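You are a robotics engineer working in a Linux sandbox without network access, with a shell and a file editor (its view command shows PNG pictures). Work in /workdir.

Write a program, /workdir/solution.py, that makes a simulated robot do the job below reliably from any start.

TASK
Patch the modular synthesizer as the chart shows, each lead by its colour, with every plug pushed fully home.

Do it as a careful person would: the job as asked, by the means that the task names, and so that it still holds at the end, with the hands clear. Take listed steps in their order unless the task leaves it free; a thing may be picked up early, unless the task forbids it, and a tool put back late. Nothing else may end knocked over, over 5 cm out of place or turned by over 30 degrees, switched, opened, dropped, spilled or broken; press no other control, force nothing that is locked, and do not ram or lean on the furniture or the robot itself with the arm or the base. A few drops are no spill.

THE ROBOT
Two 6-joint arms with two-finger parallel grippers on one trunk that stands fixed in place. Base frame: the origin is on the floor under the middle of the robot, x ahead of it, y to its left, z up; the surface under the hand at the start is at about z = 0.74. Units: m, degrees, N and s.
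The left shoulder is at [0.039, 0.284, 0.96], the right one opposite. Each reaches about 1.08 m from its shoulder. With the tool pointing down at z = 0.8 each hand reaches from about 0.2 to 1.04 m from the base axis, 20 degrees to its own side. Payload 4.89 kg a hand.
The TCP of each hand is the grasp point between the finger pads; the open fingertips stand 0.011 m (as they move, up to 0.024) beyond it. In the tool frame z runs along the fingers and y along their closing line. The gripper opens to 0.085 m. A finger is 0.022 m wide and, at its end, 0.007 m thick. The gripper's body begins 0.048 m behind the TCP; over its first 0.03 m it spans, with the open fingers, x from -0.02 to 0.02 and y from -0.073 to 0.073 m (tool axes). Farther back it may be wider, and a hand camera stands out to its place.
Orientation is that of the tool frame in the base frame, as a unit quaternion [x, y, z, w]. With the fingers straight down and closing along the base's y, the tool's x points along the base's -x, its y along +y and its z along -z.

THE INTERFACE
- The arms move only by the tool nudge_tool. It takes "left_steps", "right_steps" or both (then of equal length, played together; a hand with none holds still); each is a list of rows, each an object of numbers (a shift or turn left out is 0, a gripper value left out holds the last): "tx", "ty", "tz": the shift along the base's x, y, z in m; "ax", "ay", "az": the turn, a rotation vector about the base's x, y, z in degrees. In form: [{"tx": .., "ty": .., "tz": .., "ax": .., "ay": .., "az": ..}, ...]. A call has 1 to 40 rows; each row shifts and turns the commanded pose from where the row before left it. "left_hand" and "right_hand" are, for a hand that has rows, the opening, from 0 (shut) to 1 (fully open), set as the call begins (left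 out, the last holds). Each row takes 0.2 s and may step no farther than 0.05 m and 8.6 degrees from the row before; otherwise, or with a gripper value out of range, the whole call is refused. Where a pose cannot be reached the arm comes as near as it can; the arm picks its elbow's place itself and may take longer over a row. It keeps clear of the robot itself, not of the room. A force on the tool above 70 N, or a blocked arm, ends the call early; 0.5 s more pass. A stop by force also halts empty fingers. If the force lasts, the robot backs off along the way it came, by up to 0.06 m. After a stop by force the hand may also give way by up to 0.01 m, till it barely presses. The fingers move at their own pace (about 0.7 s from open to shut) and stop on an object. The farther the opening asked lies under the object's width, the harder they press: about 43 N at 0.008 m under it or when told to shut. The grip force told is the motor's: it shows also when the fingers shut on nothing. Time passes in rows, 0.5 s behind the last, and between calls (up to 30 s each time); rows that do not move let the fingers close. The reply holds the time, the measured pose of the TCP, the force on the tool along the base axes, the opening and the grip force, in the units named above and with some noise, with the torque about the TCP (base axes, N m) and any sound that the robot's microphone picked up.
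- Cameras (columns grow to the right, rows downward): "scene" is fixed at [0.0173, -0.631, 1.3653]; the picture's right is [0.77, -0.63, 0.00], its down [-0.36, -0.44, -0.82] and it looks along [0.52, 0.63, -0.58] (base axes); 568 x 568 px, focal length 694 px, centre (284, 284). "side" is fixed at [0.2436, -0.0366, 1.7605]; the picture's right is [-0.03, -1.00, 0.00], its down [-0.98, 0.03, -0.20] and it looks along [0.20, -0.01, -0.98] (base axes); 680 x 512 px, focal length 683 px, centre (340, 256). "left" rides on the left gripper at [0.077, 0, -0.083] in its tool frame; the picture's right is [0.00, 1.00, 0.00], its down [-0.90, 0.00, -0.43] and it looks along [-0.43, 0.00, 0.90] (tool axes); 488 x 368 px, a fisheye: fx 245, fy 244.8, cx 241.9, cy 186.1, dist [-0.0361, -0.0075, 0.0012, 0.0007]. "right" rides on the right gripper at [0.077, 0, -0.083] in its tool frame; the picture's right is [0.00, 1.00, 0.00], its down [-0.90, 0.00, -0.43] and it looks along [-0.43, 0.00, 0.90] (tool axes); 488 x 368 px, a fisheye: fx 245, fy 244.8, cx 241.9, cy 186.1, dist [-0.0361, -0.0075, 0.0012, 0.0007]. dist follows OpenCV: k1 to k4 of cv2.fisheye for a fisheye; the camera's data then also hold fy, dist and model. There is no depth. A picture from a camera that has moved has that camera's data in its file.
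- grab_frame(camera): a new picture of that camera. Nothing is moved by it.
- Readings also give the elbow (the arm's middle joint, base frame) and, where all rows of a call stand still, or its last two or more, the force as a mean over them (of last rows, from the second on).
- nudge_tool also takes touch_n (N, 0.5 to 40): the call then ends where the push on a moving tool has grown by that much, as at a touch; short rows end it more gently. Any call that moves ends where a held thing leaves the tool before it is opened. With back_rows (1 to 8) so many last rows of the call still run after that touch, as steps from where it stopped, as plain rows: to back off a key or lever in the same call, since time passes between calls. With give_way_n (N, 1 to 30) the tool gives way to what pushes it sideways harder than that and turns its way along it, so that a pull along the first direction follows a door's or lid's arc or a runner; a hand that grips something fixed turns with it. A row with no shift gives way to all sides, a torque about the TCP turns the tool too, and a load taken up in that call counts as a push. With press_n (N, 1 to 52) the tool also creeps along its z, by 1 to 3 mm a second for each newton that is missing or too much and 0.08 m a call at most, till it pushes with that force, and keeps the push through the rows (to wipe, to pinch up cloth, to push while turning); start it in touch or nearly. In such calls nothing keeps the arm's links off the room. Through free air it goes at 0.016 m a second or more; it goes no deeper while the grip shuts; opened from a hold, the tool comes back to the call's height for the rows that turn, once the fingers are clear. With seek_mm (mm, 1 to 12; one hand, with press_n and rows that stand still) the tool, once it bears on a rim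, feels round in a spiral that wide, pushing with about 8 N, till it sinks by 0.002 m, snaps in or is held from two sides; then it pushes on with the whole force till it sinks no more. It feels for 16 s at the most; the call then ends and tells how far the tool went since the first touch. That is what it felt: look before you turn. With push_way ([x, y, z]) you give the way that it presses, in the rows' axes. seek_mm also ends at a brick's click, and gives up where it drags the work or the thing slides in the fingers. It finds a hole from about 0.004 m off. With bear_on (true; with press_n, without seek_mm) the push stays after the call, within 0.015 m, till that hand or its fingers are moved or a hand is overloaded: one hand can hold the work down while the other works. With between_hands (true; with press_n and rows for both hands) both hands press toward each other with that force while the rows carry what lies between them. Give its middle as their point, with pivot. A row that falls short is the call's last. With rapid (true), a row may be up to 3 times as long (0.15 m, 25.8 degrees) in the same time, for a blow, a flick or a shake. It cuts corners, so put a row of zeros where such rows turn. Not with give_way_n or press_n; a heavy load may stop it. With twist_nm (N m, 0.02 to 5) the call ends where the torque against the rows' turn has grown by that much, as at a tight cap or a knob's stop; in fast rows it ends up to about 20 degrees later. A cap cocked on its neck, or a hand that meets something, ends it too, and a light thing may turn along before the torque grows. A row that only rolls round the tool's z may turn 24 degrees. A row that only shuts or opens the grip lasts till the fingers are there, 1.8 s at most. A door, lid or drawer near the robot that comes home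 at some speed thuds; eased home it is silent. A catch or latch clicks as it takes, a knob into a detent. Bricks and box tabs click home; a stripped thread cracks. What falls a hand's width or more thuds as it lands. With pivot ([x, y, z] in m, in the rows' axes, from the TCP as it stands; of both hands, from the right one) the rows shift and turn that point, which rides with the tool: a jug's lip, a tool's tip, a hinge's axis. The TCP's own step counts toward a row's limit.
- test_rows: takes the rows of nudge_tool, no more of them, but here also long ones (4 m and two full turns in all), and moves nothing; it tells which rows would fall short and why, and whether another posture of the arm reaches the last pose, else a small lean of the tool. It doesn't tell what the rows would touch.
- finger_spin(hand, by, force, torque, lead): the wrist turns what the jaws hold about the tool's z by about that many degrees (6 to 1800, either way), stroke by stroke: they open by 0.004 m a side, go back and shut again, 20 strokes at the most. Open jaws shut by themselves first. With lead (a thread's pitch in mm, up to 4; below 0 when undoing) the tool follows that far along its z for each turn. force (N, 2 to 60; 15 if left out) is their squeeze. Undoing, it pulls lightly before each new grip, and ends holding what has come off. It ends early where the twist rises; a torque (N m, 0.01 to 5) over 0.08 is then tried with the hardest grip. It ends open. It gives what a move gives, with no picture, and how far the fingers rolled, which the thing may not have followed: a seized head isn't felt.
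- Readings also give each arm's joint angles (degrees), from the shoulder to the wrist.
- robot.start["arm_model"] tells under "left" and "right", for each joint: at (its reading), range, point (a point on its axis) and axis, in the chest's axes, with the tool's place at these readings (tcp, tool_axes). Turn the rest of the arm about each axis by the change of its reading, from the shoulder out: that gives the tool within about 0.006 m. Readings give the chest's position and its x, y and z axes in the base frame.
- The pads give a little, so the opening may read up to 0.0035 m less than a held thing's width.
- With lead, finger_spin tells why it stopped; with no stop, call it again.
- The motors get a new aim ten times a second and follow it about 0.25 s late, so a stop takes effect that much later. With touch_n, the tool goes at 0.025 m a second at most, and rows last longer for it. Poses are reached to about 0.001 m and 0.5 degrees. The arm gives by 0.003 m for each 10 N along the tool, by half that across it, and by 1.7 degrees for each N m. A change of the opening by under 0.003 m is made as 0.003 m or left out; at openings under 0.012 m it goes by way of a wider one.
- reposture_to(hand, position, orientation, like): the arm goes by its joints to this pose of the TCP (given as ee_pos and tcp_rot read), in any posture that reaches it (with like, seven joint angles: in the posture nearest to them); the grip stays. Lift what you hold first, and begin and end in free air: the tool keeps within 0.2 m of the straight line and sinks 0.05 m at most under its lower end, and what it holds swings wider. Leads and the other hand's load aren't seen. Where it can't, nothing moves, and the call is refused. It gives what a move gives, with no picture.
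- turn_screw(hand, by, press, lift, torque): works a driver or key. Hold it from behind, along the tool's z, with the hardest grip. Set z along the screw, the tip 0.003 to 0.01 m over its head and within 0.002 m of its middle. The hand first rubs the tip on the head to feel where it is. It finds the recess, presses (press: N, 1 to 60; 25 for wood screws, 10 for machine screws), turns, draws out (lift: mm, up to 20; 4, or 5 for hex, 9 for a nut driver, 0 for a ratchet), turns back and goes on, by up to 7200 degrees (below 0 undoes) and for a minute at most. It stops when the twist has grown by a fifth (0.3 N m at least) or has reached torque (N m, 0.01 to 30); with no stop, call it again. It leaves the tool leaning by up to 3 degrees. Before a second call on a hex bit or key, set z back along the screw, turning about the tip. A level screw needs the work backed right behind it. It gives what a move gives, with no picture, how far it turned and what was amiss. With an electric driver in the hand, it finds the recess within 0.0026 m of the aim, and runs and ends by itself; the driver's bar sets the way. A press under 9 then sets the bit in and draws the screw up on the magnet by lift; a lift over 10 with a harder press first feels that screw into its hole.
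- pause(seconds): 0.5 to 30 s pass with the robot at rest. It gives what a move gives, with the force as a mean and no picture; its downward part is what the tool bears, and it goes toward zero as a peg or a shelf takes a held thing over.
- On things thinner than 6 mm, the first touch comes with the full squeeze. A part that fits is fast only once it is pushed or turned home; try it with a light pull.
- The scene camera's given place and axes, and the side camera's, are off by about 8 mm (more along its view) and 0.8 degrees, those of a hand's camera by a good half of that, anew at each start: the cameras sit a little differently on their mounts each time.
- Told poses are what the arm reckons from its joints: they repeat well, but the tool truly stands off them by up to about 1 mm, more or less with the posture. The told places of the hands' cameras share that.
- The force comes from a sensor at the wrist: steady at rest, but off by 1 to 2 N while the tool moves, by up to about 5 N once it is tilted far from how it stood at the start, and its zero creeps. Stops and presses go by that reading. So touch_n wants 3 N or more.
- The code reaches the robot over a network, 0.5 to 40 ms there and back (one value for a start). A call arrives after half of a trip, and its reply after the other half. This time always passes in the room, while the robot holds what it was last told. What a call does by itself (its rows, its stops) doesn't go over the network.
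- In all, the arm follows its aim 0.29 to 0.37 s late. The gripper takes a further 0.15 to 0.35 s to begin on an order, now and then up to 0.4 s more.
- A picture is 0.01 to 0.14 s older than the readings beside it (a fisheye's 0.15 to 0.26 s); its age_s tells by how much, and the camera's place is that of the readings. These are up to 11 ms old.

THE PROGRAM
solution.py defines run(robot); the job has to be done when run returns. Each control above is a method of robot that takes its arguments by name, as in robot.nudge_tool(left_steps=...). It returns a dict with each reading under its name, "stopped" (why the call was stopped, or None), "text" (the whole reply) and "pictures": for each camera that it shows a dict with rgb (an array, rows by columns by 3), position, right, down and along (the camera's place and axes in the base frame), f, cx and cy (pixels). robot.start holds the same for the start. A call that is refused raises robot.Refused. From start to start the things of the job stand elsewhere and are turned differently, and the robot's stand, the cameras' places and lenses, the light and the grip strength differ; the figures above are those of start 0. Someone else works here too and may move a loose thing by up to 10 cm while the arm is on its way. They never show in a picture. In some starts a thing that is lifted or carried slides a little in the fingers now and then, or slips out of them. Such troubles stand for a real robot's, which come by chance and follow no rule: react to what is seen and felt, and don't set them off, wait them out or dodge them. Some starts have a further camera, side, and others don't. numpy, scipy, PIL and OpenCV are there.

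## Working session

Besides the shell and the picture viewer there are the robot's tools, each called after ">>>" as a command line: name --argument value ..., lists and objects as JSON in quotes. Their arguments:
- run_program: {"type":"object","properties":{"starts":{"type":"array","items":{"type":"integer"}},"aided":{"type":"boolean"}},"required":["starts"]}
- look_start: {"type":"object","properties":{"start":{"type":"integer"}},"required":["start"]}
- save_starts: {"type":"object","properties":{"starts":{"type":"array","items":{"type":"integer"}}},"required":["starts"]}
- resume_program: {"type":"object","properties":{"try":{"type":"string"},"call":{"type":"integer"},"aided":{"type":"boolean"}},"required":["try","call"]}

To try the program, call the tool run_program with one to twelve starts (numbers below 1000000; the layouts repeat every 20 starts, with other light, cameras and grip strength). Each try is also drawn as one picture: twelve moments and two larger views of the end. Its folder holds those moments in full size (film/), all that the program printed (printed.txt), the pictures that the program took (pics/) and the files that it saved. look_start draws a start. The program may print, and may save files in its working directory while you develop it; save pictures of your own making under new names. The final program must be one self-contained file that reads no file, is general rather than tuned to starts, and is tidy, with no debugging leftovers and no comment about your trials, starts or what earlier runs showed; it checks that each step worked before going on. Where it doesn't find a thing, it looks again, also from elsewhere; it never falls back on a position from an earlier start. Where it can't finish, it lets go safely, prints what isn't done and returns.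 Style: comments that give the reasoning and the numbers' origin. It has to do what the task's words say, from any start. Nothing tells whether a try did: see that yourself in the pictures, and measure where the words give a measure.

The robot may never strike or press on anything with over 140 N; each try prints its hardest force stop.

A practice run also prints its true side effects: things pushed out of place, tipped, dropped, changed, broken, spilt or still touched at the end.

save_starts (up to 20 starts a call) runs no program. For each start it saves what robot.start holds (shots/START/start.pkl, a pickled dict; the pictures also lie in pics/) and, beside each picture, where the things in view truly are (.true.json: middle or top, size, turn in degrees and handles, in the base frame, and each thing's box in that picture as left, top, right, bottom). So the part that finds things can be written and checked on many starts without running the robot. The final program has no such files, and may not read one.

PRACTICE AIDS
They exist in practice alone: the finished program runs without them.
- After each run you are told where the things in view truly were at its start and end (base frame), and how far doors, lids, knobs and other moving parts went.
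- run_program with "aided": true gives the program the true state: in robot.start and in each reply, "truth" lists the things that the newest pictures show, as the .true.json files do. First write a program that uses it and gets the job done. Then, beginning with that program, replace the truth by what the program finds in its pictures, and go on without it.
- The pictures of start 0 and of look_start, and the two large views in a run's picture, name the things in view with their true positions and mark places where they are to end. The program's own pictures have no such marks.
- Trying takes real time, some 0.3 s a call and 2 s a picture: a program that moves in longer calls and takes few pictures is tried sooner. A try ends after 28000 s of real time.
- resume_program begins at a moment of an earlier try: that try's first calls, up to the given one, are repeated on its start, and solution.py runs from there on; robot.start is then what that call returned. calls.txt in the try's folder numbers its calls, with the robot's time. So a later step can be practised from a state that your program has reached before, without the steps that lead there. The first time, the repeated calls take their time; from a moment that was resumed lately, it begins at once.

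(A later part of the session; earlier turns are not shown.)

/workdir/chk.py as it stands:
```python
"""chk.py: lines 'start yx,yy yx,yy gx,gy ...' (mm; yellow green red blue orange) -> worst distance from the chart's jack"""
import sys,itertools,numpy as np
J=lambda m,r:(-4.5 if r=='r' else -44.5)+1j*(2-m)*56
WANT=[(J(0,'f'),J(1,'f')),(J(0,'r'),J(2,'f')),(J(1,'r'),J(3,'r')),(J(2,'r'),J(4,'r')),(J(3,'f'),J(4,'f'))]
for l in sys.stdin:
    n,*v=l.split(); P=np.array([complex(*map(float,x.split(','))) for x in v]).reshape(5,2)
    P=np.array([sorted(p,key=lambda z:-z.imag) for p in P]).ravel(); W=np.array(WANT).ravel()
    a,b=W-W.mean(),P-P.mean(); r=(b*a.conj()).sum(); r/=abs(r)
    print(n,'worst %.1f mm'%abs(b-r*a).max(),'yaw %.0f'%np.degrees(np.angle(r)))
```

View /workdir/endviews/7210.png

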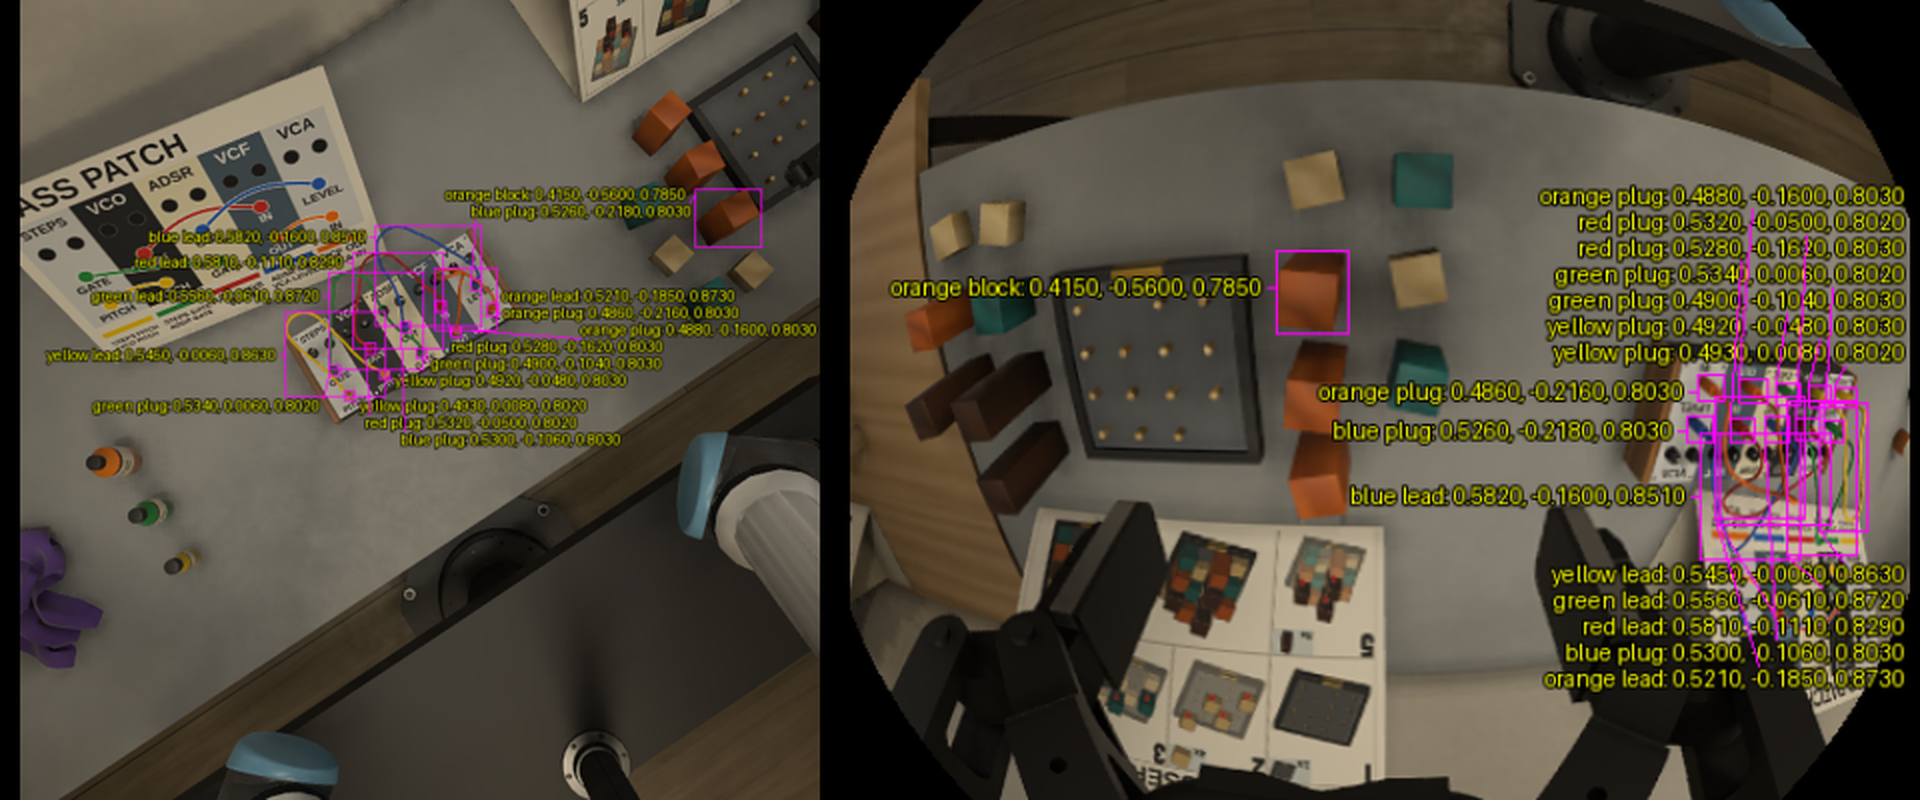

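View /workdir/endviews/7231.png

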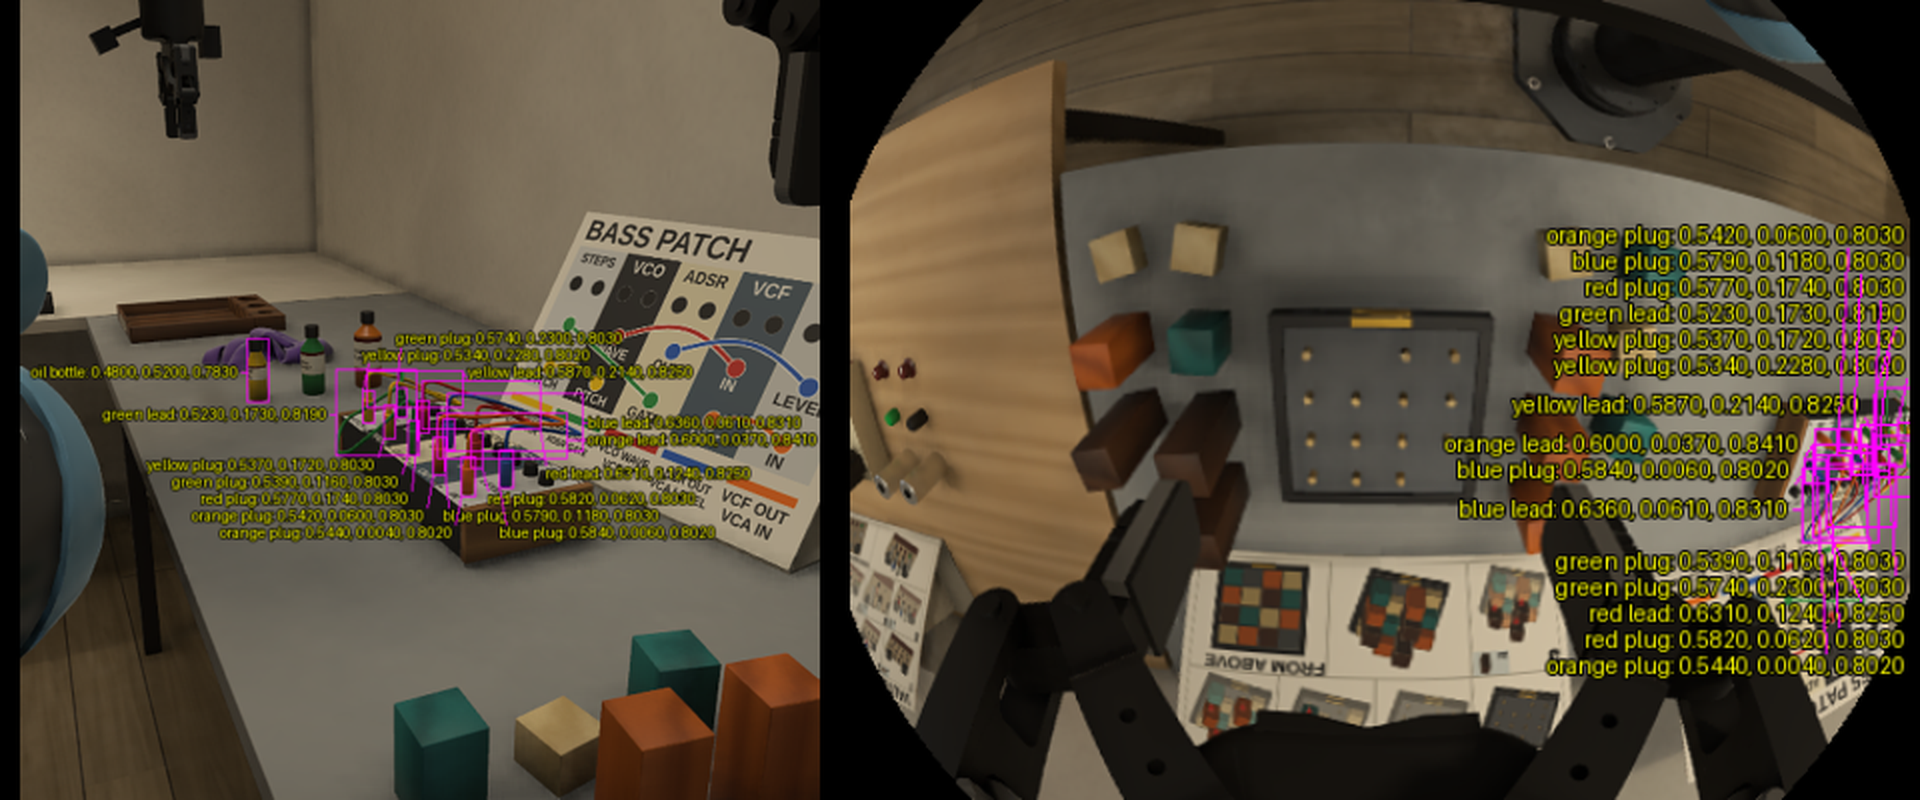

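View /workdir/endviews/7252.png

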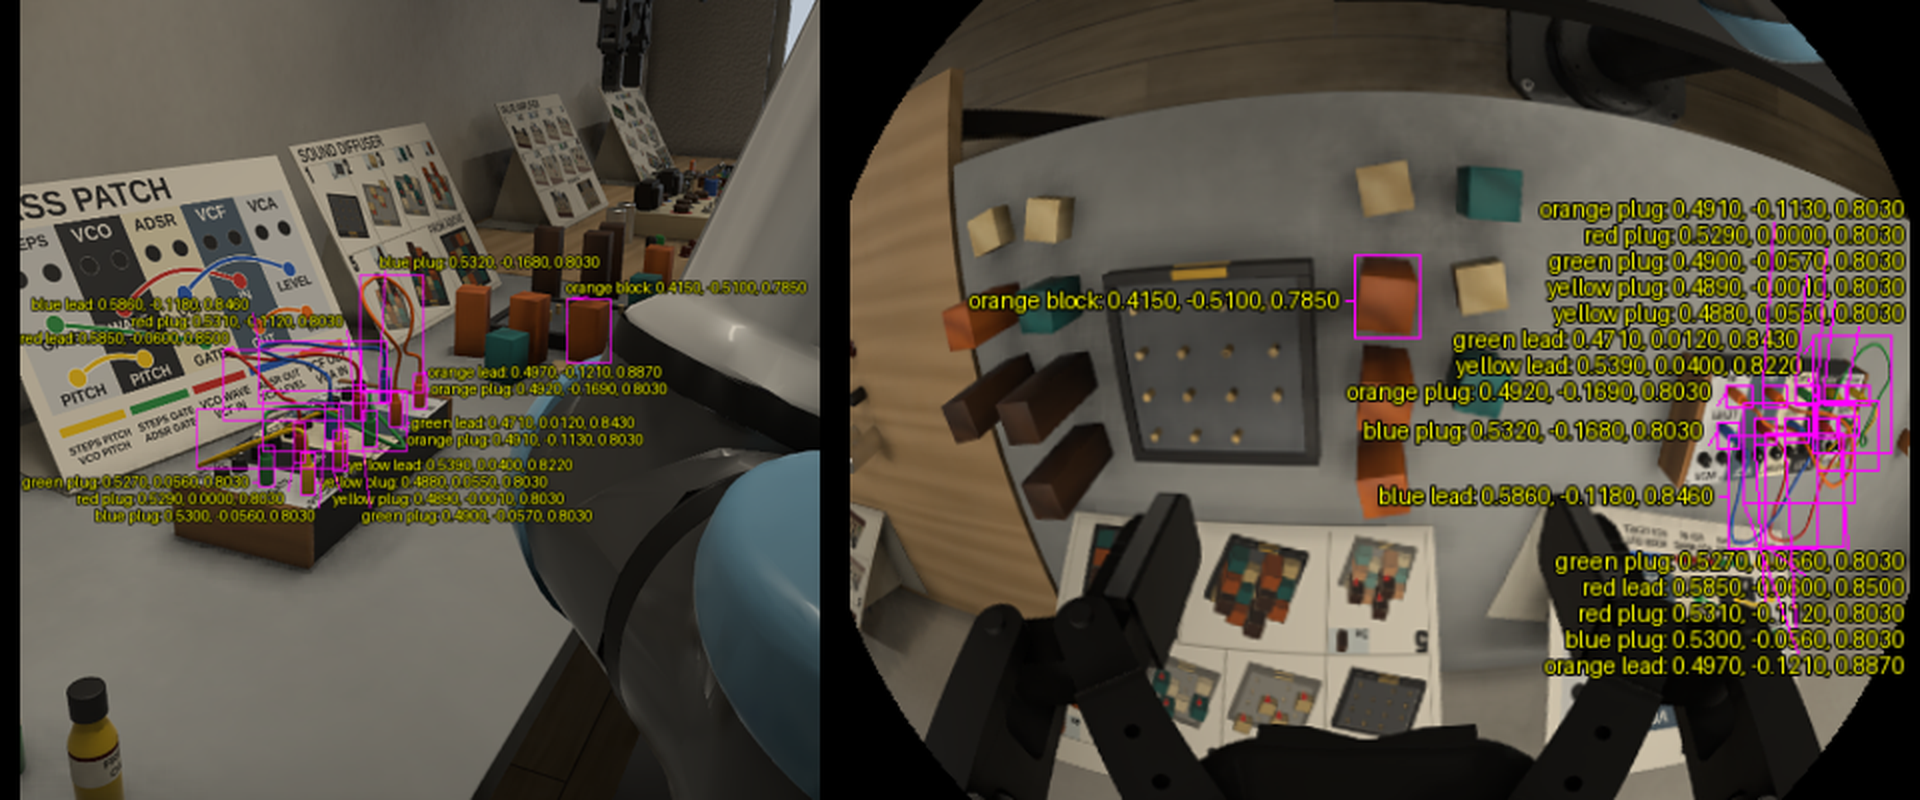

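View /workdir/endviews/7273.png

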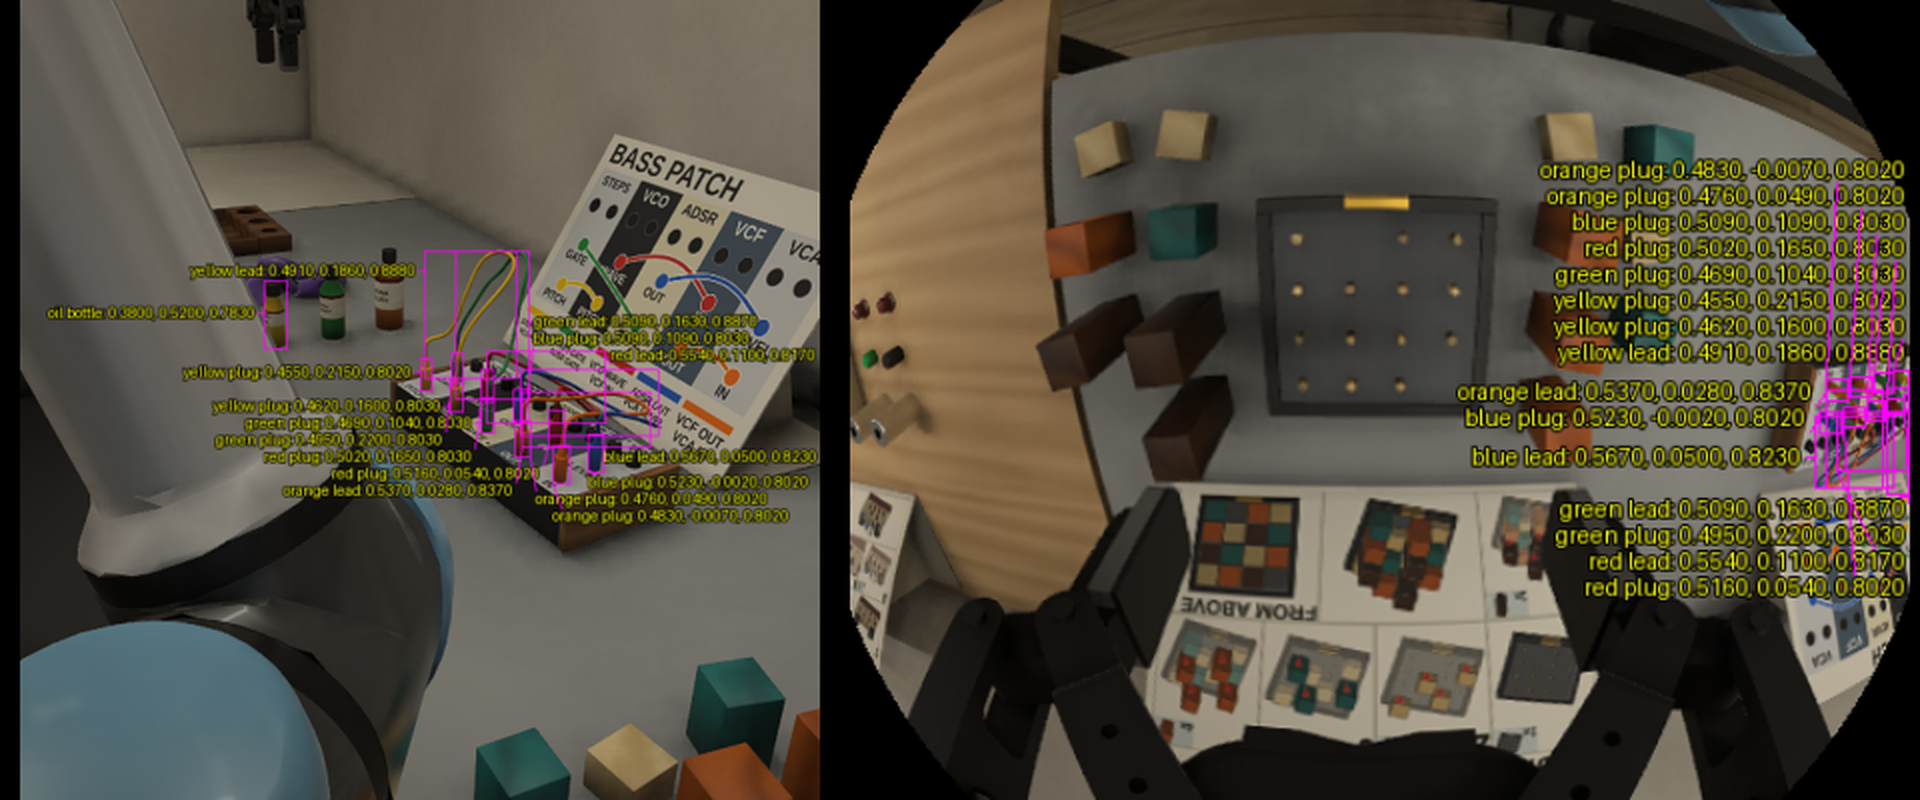

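View /workdir/endviews/7294.png

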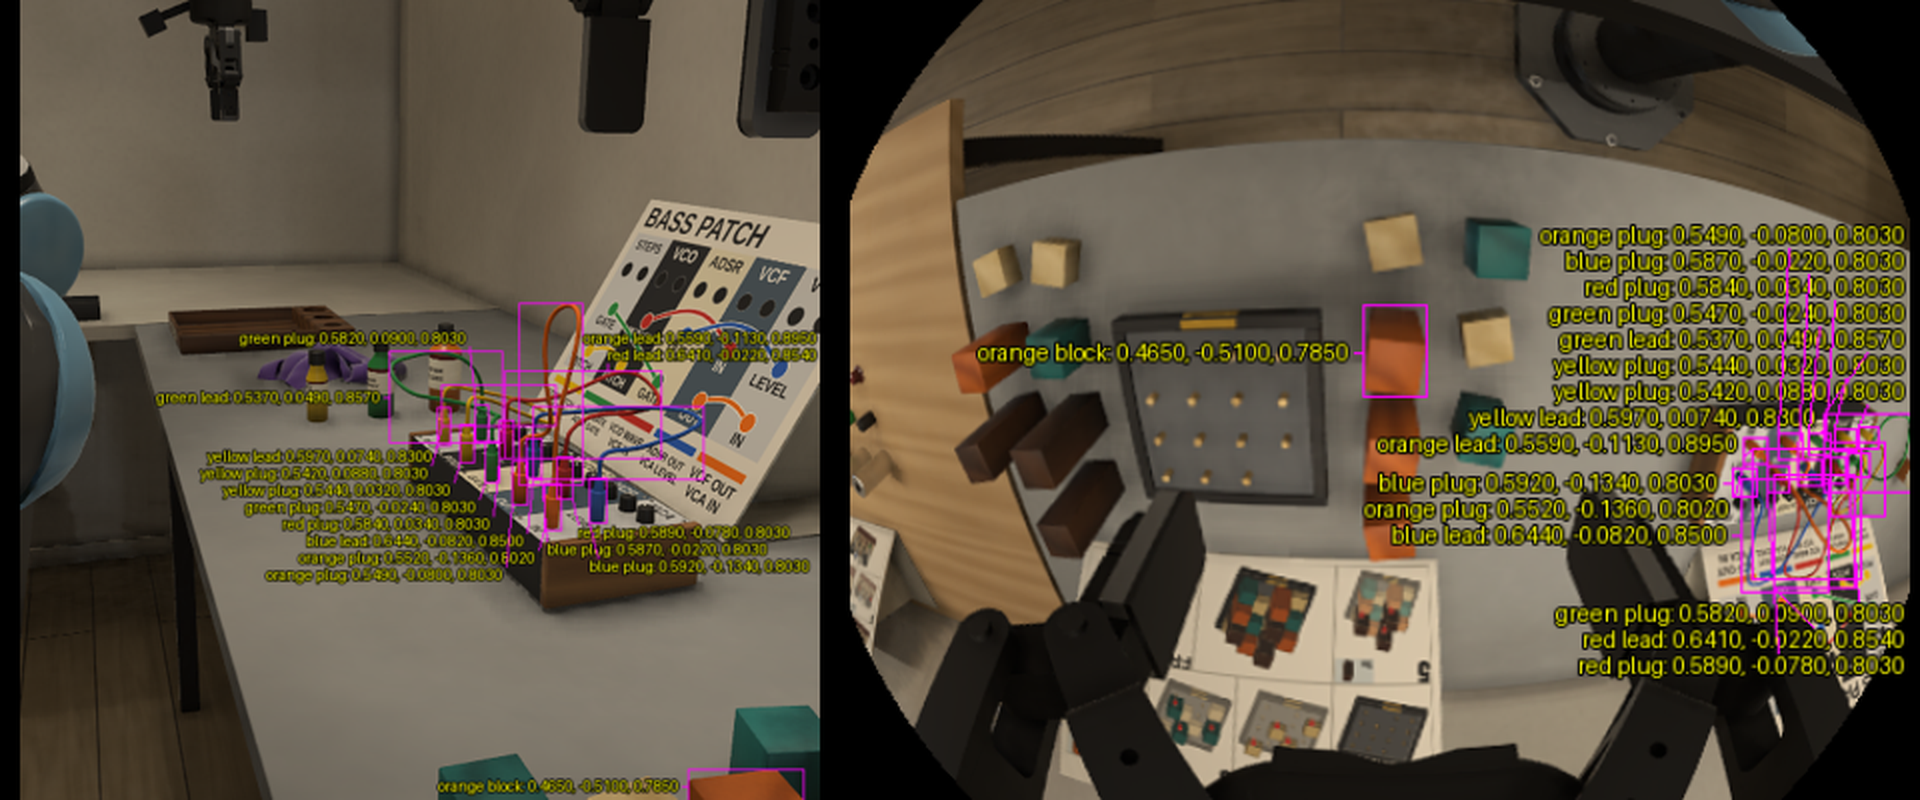

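View /workdir/endviews/7315.png

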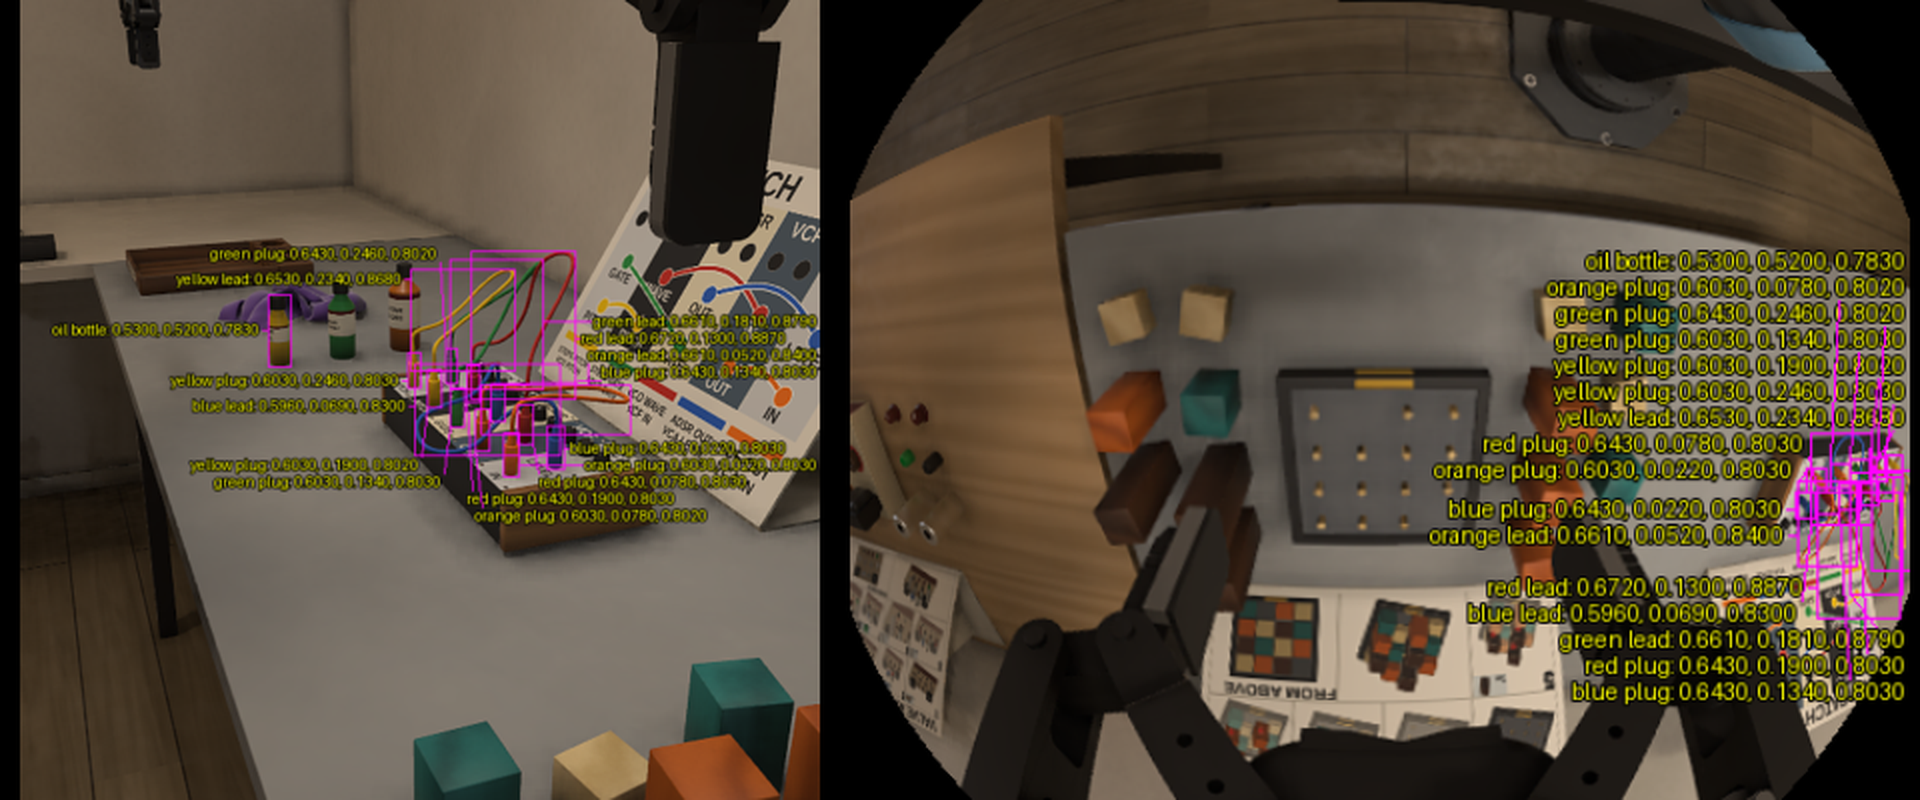

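View /workdir/endviews/7336.png

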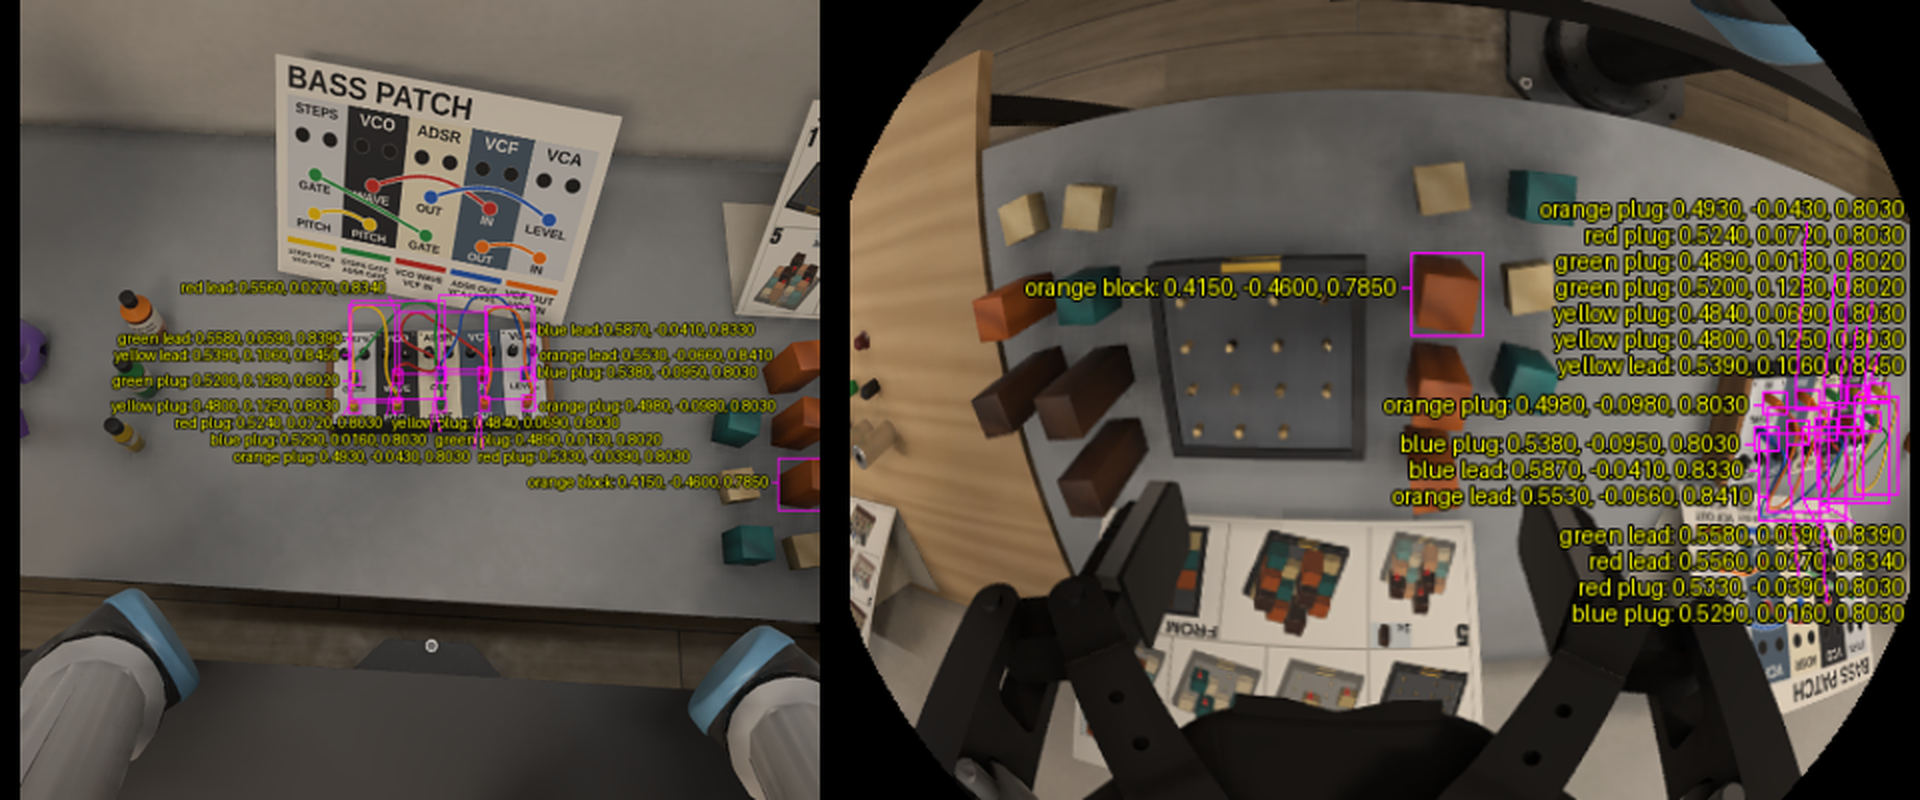

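View /workdir/endviews/7357.png

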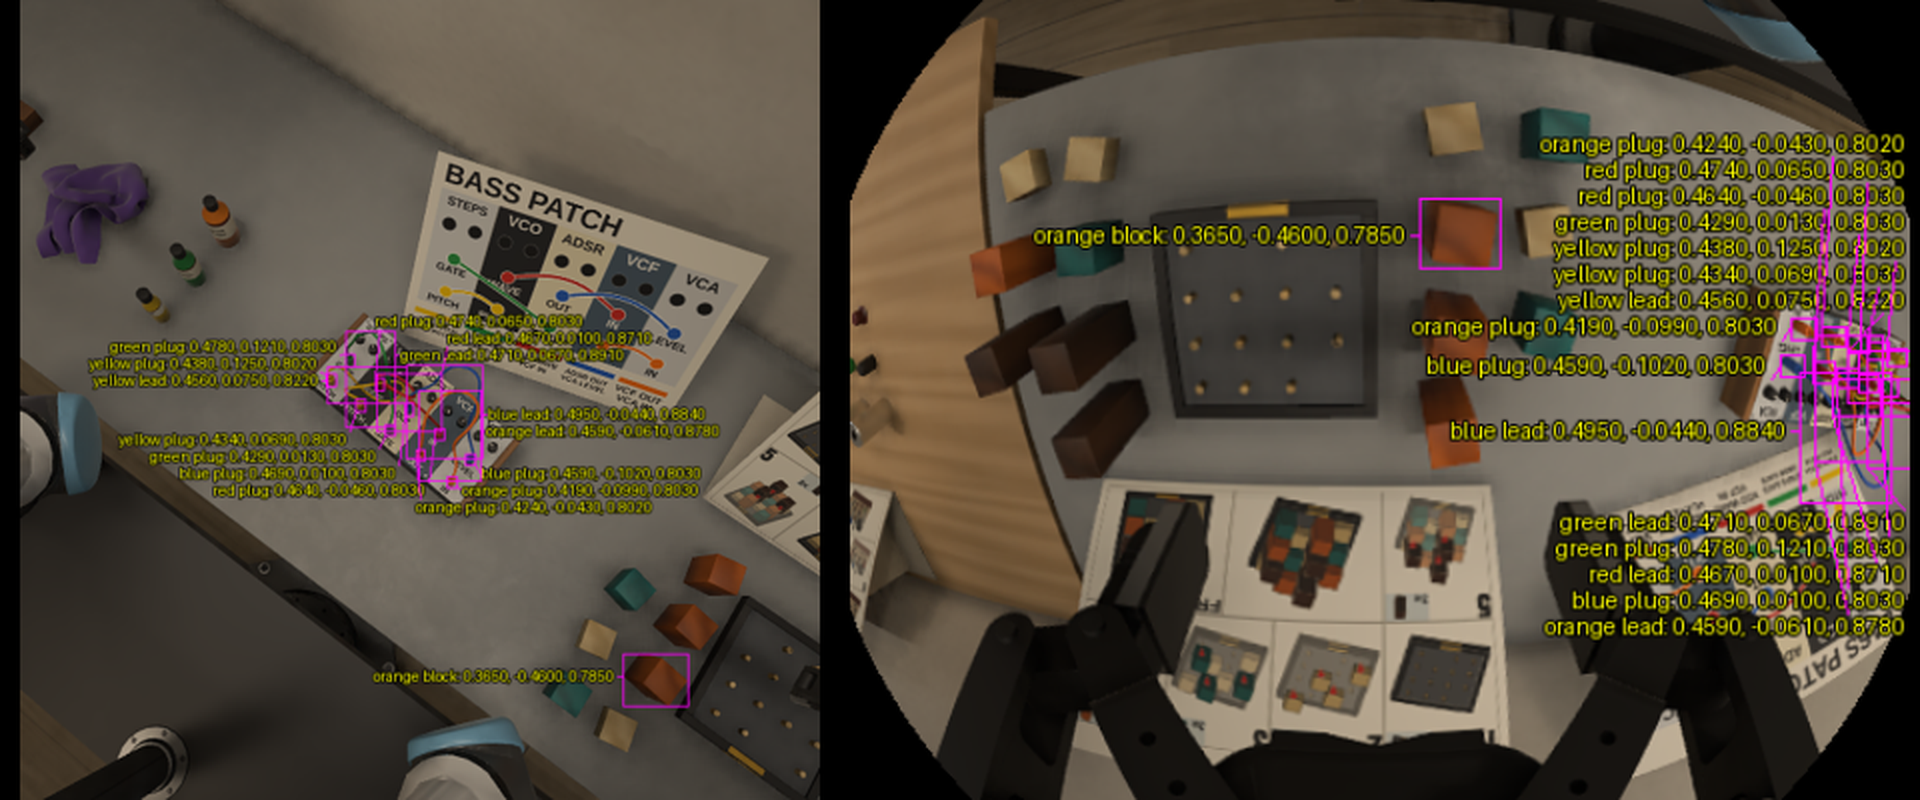

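View /workdir/endviews/7399.png

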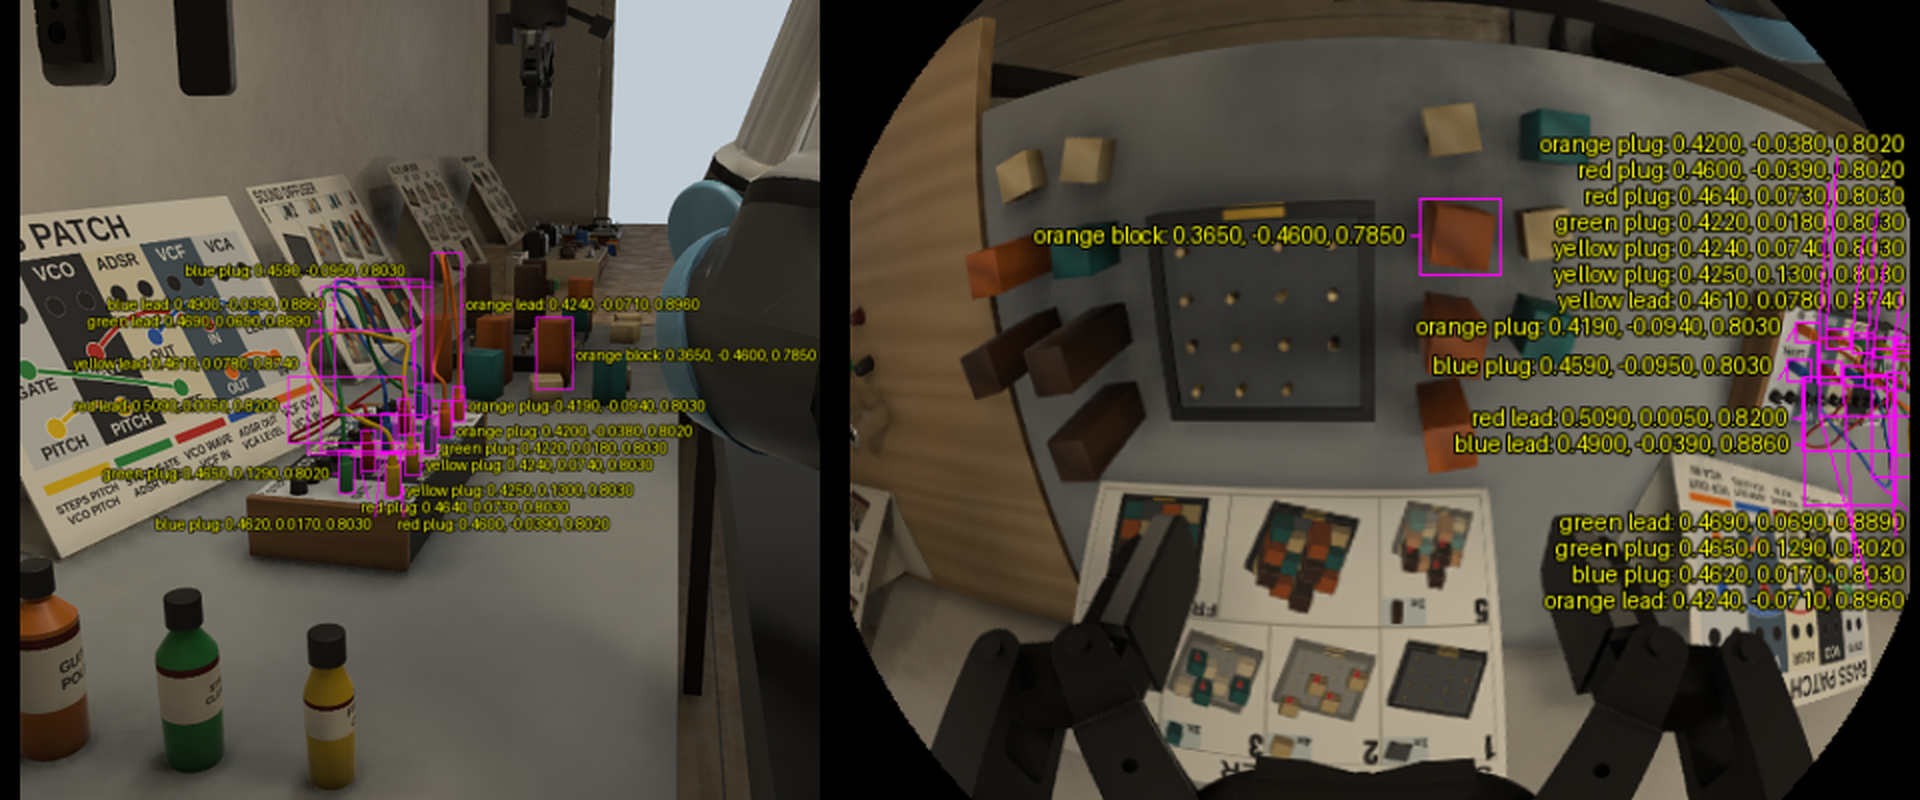

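```bash
cd /workdir && python3 chk.py <<'E'
7210 493,8 492,-48 534,6 490,-104 532,-50 528,-162 530,-106 526,-218 488,-160 486,-216
7231 534,228 537,172 574,230 539,116 577,174 582,62 579,118 584,6 542,60 544,4
7252 488,55 489,-1 527,56 490,-57 529,0 531,-112 530,-56 532,-168 491,-113 492,-169
7273 455,215 462,160 495,220 469,104 502,165 516,54 509,109 523,-2 476,49 483,-7
7294 542,88 544,32 582,90 547,-24 584,34 589,-78 587,-22 592,-134 549,-80 552,-136
7315 603,246 603,190 643,246 603,134 643,190 643,78 643,134 643,22 603,78 603,22
7336 480,125 484,69 520,128 489,13 524,72 533,-39 529,16 538,-95 493,-43 498,-98
7357 438,125 434,69 478,121 429,13 474,65 464,-46 469,10 459,-102 424,-43 419,-99
7378 410,183 403,128 450,178 395,72 442,122 427,11 434,67 419,-44 387,17 379,-39
7399 425,130 424,74 465,129 422,18 464,73 460,-39 462,17 459,-95 420,-38 419,-94
E
for d in runs/051_start* runs/052_start*; do cmp -s solution.py $d/solution.py || echo "differs: $d"; done; cat runs/051_start*/printed.txt | sort | uniq -c
```

```text
7210 worst 0.9 mm yaw -2
7231 worst 0.4 mm yaw 3
7252 worst 0.7 mm yaw 1
7273 worst 0.4 mm yaw 7
7294 worst 0.4 mm yaw 3
7315 worst 0.0 mm yaw 0
7336 worst 0.5 mm yaw 5
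7357 worst 0.6 mm yaw -5
7378 worst 0.5 mm yaw -8
7399 worst 0.4 mm yaw -2
     10 Done: every lead is patched as the chart shows, and every plug is home.
      1 blue lead: saw no blue plug hanging
```

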